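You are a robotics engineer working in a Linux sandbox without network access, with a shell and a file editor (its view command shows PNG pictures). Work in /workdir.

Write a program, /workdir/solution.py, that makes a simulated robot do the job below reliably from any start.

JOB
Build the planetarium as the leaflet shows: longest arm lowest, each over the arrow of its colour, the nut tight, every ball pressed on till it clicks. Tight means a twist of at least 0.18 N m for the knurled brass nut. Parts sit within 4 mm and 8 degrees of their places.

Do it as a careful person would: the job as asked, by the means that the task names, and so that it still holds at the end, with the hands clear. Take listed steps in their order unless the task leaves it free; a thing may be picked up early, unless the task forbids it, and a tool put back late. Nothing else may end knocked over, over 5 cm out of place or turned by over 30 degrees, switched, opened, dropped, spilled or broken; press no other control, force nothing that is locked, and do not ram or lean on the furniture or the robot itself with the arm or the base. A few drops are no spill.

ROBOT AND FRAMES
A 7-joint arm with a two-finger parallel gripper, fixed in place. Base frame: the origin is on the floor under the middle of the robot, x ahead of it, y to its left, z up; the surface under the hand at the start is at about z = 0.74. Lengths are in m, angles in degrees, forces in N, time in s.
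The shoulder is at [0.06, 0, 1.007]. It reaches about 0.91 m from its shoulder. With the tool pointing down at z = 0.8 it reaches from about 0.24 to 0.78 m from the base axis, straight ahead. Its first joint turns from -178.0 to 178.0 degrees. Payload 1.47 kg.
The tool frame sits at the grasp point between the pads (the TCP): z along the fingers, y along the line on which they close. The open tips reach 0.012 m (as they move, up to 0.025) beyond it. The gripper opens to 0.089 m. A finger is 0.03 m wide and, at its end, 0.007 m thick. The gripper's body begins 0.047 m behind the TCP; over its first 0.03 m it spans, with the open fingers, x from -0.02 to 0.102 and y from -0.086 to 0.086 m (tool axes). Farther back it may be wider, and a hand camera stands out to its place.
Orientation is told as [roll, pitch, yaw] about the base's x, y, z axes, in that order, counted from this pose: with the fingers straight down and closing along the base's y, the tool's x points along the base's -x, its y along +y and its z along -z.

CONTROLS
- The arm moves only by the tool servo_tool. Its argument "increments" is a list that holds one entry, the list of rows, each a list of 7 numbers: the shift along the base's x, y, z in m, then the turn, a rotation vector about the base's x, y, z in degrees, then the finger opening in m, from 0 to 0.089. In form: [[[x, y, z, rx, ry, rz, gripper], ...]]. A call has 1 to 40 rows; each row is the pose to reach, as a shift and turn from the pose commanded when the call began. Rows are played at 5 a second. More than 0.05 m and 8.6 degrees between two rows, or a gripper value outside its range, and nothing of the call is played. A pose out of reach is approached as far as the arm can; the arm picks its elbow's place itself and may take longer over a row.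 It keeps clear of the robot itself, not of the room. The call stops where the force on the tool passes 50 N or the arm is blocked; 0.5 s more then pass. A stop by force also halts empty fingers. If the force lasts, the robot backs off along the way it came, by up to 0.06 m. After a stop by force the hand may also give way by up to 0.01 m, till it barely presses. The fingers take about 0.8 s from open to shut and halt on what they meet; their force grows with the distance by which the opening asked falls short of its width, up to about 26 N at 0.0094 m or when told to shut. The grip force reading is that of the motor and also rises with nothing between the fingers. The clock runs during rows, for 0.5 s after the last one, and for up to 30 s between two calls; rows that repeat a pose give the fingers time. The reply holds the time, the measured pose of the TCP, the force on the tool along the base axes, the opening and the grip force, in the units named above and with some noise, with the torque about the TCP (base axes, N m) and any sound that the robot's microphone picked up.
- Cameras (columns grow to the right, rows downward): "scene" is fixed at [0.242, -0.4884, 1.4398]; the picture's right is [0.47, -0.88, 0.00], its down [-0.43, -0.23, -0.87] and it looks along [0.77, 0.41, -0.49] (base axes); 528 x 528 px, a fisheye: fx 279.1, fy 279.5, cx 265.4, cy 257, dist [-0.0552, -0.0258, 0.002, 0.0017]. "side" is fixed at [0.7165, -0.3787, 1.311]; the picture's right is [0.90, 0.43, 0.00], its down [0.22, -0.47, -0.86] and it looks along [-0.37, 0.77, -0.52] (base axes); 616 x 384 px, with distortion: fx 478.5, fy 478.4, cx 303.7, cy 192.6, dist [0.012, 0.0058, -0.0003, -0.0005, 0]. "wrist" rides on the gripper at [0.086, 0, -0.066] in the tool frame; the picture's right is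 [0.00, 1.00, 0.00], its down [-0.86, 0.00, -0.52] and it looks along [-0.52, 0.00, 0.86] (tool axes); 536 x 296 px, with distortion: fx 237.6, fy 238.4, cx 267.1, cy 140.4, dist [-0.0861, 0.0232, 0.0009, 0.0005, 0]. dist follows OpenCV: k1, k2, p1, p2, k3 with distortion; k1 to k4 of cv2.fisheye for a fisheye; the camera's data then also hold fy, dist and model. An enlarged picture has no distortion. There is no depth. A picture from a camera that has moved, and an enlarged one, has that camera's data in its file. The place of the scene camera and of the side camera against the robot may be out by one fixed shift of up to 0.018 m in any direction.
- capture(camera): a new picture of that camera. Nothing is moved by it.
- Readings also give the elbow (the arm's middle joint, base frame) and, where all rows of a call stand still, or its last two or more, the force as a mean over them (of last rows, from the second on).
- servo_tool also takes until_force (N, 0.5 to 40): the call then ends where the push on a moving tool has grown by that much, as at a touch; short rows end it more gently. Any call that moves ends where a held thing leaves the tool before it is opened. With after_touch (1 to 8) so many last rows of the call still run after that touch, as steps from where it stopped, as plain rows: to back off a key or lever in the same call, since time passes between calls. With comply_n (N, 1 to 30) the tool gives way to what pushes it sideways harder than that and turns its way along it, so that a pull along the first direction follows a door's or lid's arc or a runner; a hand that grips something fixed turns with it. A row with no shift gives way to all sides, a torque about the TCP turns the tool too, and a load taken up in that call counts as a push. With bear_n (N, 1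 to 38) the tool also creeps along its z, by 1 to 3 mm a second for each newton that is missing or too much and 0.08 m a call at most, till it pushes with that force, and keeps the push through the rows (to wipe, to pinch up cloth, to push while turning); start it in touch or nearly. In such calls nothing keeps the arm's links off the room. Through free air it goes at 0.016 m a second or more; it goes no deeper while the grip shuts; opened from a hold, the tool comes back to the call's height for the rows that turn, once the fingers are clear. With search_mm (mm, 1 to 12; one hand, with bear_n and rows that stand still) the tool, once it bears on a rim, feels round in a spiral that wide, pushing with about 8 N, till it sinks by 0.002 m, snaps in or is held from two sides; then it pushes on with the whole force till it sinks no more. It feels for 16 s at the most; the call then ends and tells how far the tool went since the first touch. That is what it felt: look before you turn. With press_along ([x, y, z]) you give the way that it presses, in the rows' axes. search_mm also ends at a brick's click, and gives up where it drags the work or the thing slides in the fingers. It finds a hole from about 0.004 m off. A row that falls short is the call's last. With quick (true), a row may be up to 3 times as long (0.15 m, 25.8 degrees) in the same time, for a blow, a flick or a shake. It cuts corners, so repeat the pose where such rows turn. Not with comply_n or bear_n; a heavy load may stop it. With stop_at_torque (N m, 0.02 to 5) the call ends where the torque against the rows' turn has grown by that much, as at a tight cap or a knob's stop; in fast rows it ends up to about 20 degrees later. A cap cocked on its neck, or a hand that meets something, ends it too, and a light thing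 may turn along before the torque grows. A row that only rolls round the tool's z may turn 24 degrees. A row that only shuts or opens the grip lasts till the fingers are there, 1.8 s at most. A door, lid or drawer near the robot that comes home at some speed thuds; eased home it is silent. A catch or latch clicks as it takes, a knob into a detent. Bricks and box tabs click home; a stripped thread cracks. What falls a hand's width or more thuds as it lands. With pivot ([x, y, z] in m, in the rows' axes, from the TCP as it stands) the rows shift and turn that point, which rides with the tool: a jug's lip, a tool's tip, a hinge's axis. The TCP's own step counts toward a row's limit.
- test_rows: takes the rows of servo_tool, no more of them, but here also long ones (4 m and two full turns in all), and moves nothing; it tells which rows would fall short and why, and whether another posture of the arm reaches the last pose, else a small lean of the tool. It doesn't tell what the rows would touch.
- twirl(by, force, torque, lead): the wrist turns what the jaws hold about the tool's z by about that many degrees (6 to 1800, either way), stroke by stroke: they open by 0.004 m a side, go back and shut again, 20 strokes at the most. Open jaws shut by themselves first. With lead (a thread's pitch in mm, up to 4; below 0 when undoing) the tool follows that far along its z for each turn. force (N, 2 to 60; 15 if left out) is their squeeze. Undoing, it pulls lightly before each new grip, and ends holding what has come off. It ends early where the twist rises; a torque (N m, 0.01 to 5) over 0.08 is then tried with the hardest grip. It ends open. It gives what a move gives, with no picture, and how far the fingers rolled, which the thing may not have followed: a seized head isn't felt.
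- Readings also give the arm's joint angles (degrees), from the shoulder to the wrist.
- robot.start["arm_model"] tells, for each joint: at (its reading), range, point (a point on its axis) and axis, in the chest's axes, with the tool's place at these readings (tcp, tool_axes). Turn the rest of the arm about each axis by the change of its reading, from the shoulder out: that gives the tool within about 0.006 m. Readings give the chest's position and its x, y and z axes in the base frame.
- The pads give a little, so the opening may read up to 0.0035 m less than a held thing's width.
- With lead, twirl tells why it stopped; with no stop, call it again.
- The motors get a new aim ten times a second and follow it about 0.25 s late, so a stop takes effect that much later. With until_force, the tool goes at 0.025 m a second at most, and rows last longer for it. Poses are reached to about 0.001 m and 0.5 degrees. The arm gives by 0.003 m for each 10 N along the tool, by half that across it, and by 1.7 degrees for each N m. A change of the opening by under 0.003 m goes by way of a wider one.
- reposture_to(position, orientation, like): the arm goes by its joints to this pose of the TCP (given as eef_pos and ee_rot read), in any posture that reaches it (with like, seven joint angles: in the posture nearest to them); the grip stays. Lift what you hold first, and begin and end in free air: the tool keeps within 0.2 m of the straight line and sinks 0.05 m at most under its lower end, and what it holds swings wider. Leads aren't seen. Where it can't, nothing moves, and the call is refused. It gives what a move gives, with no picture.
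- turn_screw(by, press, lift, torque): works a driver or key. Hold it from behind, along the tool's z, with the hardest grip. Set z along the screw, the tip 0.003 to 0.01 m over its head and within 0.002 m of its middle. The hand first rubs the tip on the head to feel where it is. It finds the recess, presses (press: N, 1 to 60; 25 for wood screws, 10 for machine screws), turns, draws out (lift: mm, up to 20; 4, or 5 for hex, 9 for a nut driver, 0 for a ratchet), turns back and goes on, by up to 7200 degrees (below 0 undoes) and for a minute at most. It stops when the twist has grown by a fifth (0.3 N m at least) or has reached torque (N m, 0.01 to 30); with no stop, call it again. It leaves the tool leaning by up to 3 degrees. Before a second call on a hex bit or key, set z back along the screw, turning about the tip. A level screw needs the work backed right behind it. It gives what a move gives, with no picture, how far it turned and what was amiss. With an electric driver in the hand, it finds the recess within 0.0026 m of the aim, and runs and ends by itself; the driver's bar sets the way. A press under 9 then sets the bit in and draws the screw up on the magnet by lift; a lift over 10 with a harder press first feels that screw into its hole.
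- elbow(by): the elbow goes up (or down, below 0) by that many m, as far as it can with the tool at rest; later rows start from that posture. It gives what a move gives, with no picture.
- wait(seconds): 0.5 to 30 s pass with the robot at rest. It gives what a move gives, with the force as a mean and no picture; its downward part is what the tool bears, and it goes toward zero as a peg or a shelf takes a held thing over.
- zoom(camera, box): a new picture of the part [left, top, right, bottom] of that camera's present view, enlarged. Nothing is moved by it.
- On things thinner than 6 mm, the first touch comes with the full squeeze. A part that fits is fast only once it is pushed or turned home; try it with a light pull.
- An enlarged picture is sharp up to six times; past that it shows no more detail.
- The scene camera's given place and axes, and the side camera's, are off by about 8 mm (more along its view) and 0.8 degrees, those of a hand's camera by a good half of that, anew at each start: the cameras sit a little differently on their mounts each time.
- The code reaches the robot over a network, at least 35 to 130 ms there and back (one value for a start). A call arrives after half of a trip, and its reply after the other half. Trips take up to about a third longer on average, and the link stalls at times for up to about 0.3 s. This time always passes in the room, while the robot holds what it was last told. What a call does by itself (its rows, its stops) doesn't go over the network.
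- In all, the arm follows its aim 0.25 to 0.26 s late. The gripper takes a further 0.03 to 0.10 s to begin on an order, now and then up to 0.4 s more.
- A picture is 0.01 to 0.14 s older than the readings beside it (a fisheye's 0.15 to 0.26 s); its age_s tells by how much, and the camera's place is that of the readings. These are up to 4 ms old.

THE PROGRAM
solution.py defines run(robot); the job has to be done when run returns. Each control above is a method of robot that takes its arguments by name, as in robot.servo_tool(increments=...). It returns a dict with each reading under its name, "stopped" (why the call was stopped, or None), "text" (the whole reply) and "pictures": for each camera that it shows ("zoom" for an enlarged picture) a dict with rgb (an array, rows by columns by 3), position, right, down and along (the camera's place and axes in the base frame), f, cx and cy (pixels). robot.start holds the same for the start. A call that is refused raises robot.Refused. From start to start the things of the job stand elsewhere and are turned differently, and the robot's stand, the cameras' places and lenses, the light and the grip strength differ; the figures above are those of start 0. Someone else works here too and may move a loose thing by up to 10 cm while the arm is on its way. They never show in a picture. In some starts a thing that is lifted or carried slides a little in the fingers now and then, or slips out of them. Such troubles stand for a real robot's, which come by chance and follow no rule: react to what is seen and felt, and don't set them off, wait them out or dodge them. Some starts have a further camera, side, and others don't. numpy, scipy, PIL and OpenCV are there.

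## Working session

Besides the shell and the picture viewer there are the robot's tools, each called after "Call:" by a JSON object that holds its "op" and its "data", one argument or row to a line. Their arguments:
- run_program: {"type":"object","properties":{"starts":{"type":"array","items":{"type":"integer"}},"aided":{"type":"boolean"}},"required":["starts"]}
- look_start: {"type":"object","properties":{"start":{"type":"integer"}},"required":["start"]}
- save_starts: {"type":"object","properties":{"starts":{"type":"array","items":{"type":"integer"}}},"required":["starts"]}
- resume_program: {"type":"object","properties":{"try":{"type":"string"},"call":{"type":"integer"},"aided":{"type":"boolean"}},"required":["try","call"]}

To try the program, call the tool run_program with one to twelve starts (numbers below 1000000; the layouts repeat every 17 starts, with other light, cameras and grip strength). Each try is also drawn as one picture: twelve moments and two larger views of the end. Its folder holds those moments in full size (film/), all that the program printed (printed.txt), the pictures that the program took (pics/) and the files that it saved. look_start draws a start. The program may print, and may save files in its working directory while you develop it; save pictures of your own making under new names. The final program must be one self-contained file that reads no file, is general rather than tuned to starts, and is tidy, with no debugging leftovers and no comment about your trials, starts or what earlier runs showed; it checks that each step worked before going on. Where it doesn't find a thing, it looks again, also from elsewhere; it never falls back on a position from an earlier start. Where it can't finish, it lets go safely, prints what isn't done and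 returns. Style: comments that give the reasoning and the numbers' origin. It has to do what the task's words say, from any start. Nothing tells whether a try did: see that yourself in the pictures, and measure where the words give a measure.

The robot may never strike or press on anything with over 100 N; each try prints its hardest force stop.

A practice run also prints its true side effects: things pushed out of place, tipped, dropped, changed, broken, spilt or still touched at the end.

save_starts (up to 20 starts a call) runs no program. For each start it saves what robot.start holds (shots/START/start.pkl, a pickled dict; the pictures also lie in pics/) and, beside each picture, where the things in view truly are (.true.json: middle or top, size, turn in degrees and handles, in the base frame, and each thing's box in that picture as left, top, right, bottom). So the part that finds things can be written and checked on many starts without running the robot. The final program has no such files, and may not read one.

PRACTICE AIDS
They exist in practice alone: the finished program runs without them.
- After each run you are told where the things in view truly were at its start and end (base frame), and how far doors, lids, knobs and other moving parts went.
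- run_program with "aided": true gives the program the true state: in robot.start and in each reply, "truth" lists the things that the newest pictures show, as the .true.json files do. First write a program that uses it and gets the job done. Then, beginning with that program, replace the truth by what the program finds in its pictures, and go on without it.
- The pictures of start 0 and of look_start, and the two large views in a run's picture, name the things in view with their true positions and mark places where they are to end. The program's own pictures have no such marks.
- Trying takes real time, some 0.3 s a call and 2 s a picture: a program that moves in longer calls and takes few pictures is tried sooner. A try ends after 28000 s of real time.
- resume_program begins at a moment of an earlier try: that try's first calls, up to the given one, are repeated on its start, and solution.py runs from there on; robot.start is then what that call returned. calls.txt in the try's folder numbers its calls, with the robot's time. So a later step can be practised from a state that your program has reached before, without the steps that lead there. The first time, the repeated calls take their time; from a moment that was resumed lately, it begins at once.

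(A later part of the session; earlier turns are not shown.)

View /workdir/runs/037_start178/film.png

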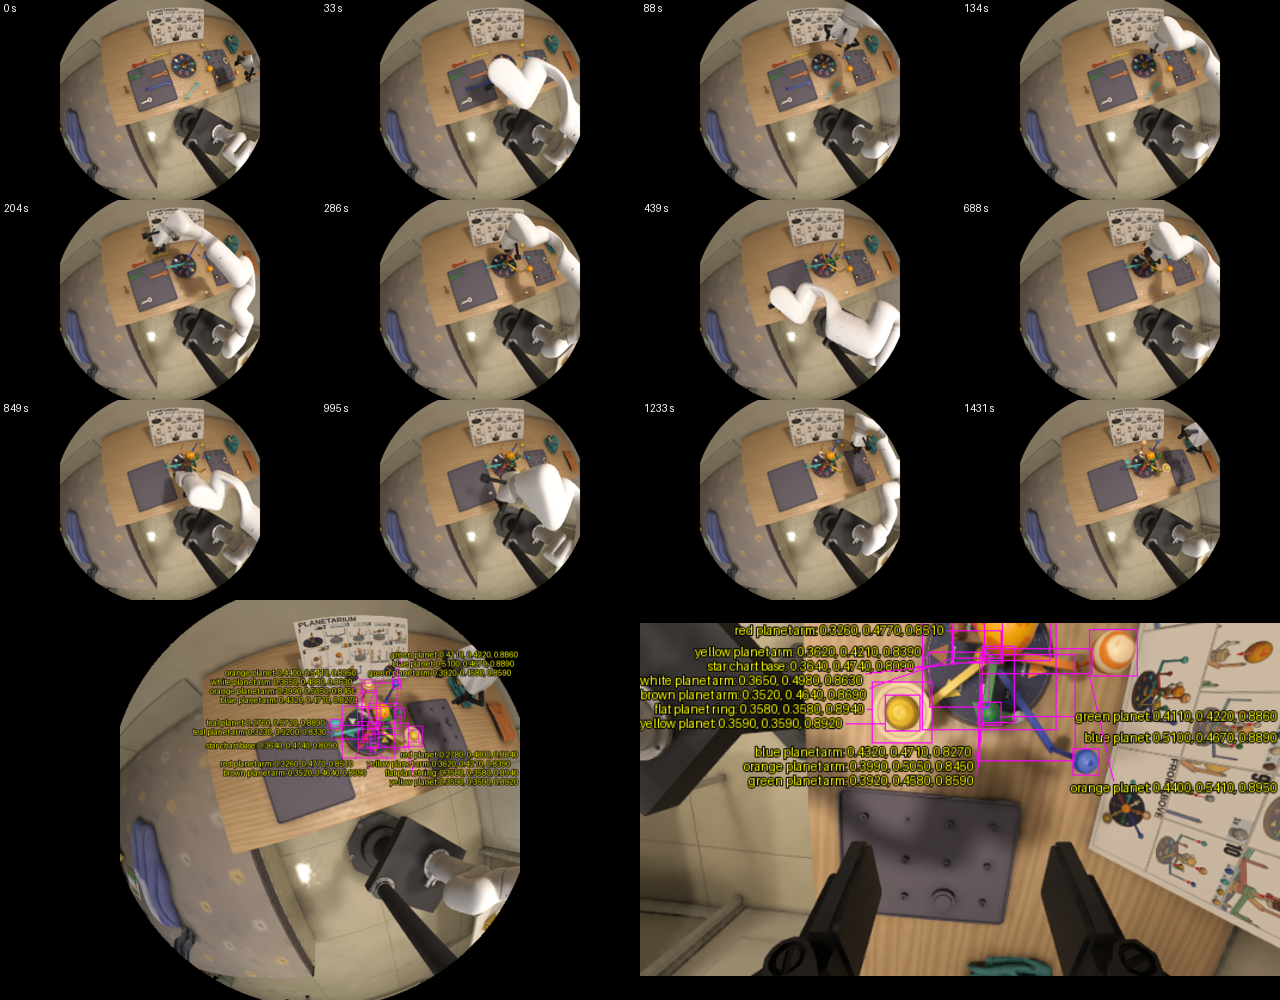

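View /workdir/runs/037_start179/film.png

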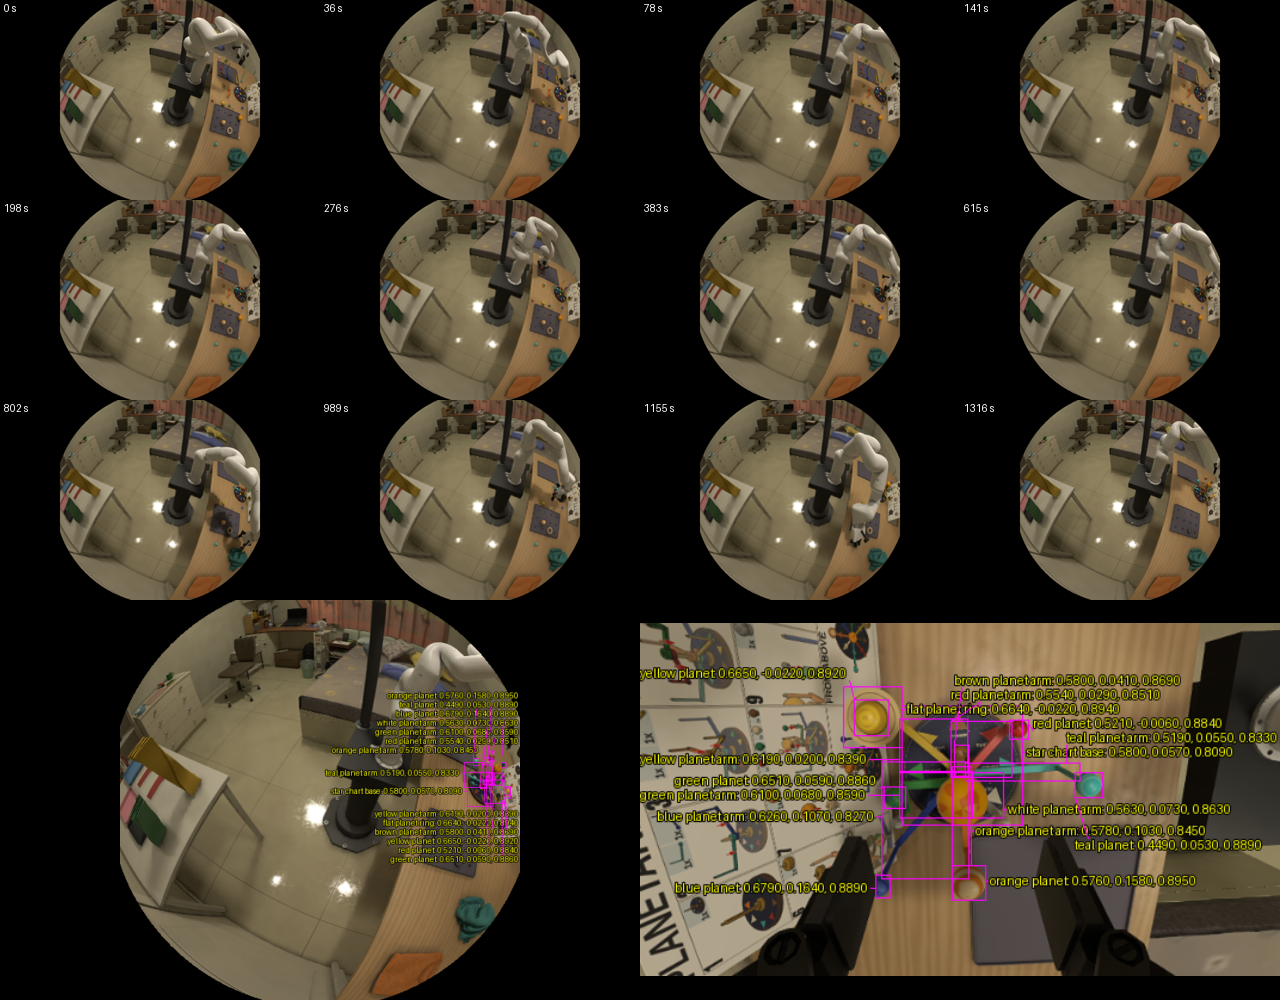

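```bash
cd /workdir && cat > /tmp/mont.py <<'E'
import sys,glob,cv2,numpy as np
d,a,b,step,out=sys.argv[1],int(sys.argv[2]),int(sys.argv[3]),int(sys.argv[4]),sys.argv[5]
fs=sorted(glob.glob(d+'/pics/*.png'))
fs=[f for f in fs if a<=int(f.split('/')[-1].split('_')[0])<=b][::step]
W,H=200,130;C=9
ims=[]
for f in fs:
    im=cv2.imread(f);s=min(W/im.shape[1],H/im.shape[0]);im=cv2.resize(im,None,fx=s,fy=s,interpolation=cv2.INTER_AREA)
    t=np.zeros((H,W,3),np.uint8);t[:im.shape[0],:im.shape[1]]=im[:H,:W]
    cv2.putText(t,f.split('/')[-1][:3],(2,14),0,.5,(0,255,255),1);ims.append(t)
while len(ims)%C: ims.append(np.zeros((H,W,3),np.uint8))
cv2.imwrite(out,np.vstack([np.hstack(ims[i:i+C]) for i in range(0,len(ims),C)]))
print(len(fs))
E
ls runs/037_start179/pics | tail -2; python3 /tmp/mont.py runs/037_start179 50 103 1 /tmp/m179.png; python3 /tmp/mont.py runs/037_start178 115 177 1 /tmp/m178.png; python3 /tmp/mont.py runs/037_start184 15 68 1 /tmp/m184.png
```

```text
897_zoom.json
897_zoom.png
23
11
17
```

View /tmp/m179.png

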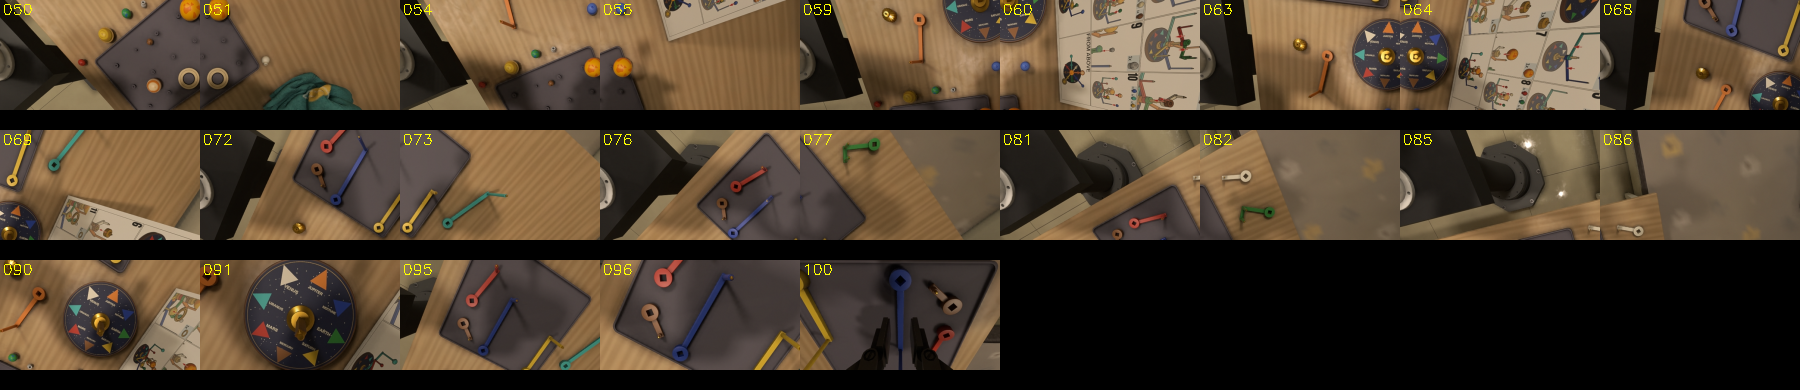

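View /tmp/m178.png

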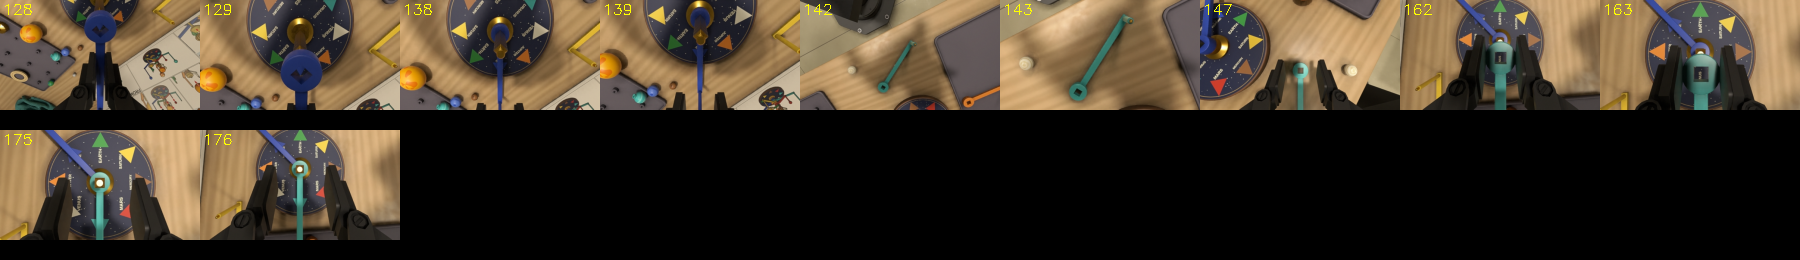

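View /tmp/m184.png

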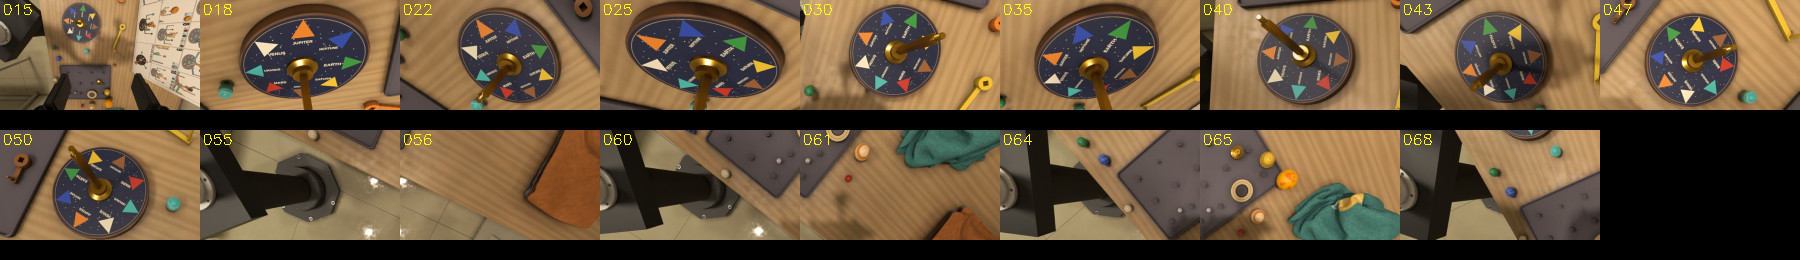

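```bash
cd /workdir && python3 /tmp/mont.py runs/037_start179 200 370 1 /tmp/m179.png; python3 /tmp/mont.py runs/037_start178 440 640 1 /tmp/m178.png; python3 /tmp/mont.py runs/037_start184 100 270 1 /tmp/m184.png
```

```text
34
47
32
```

View /tmp/m179.png

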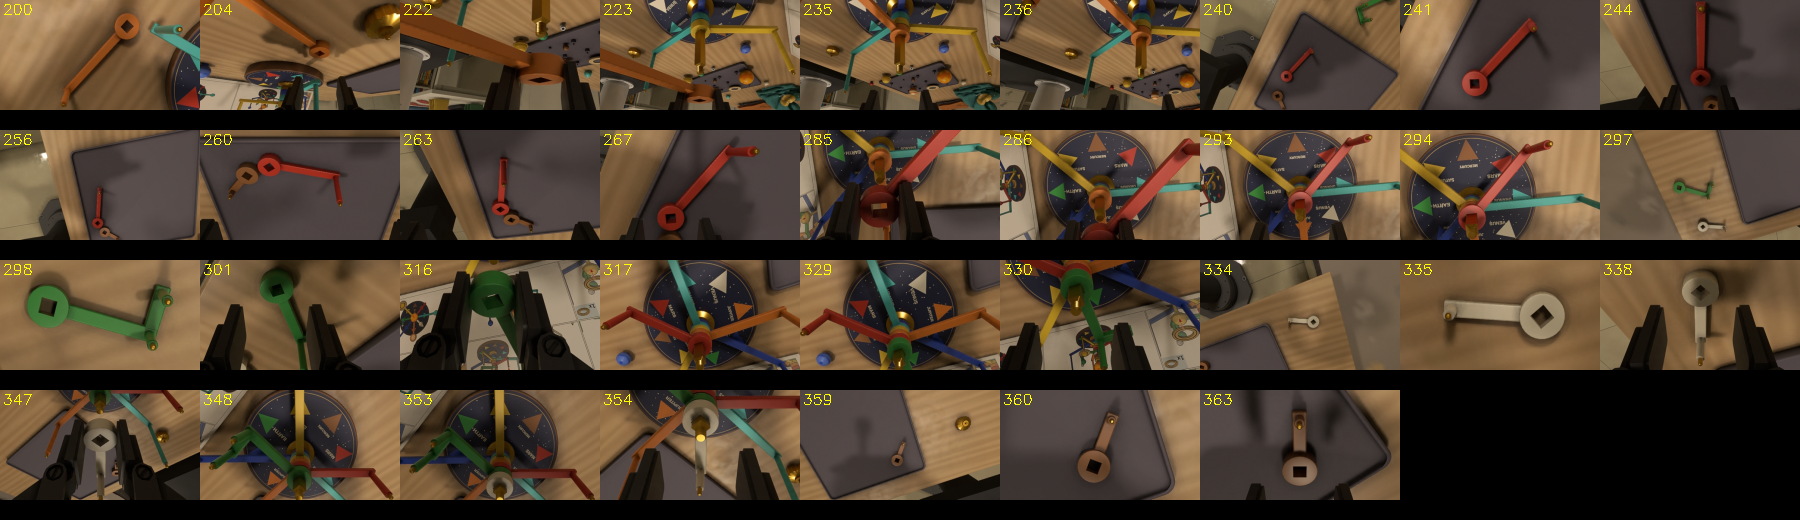

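View /tmp/m178.png

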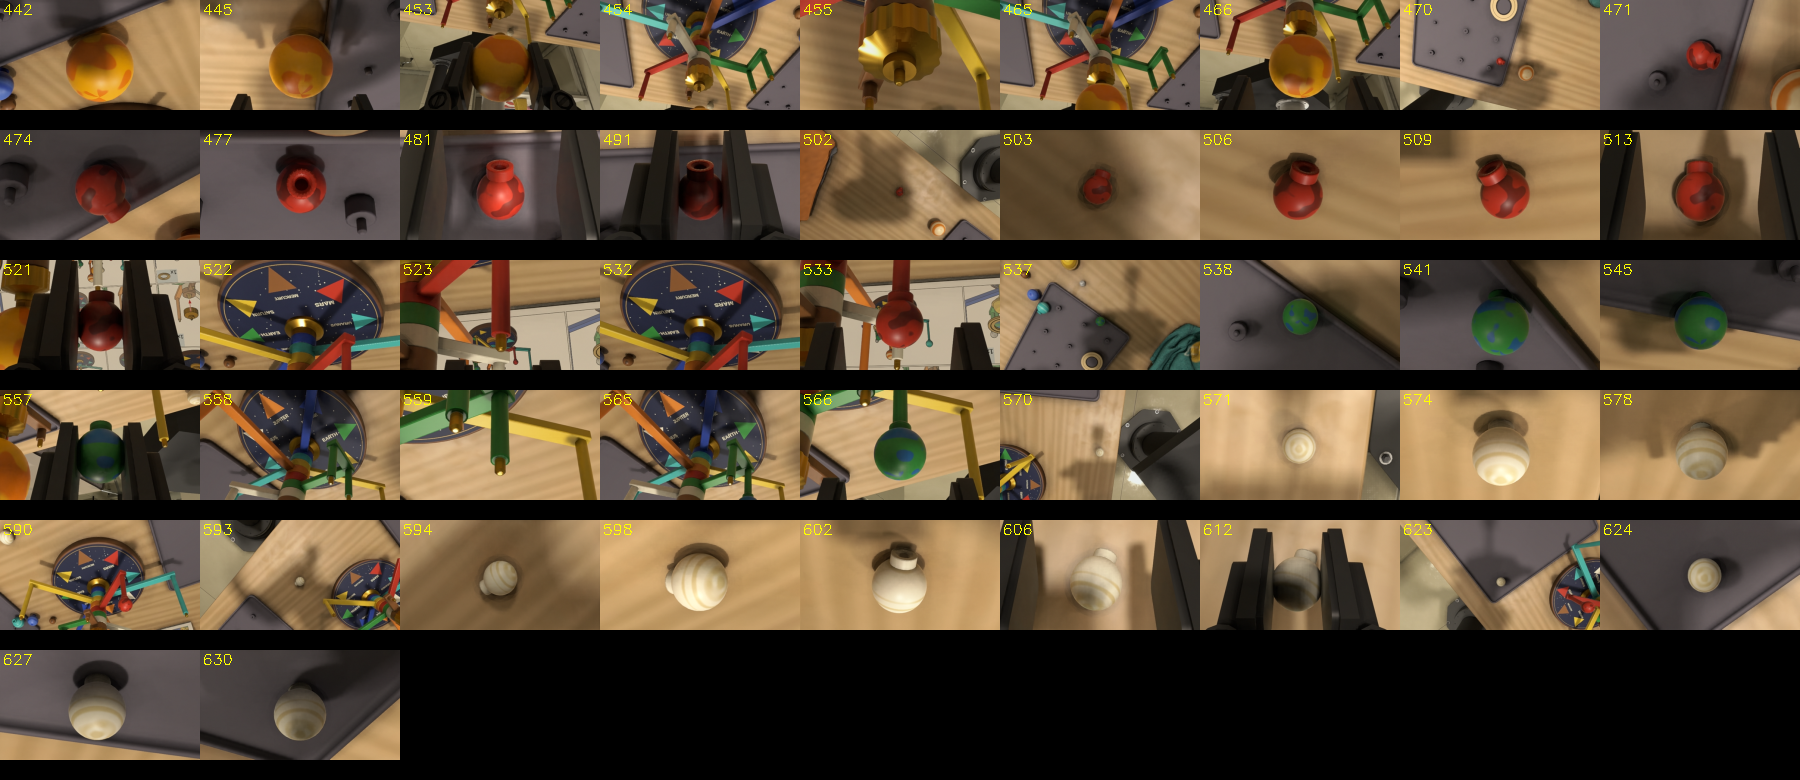

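View /tmp/m184.png

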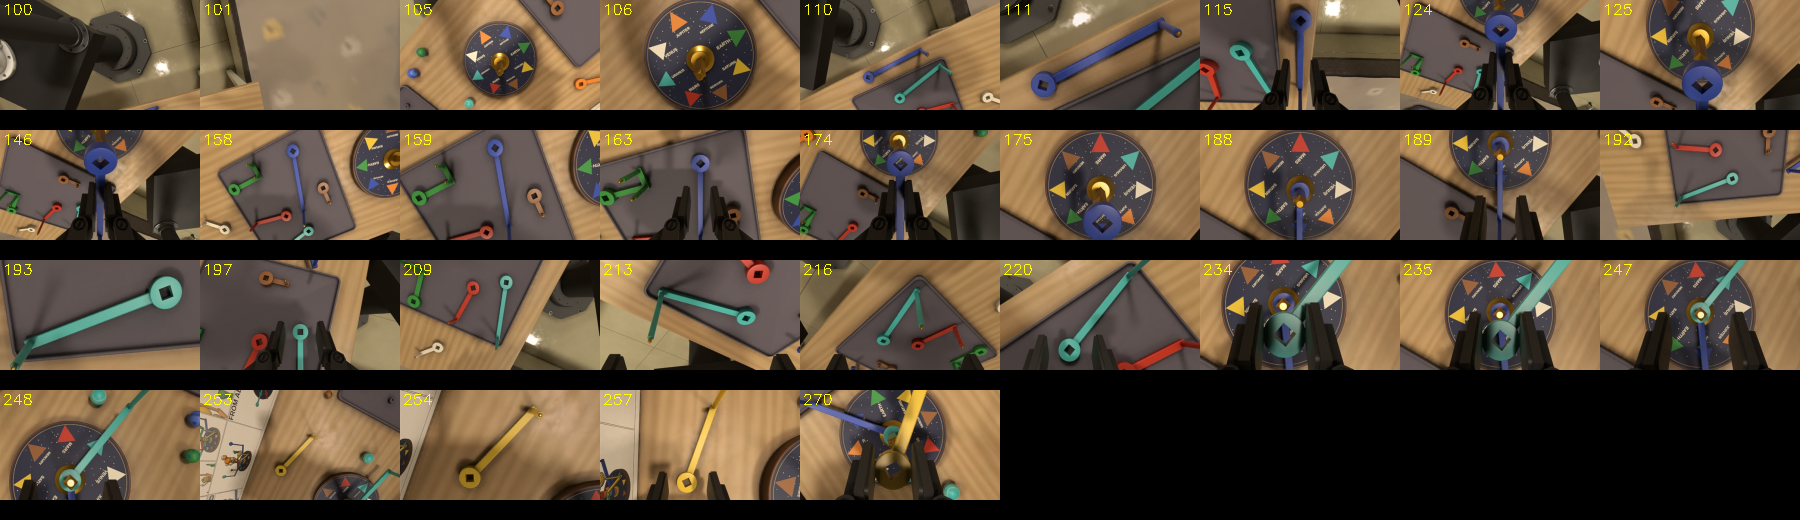

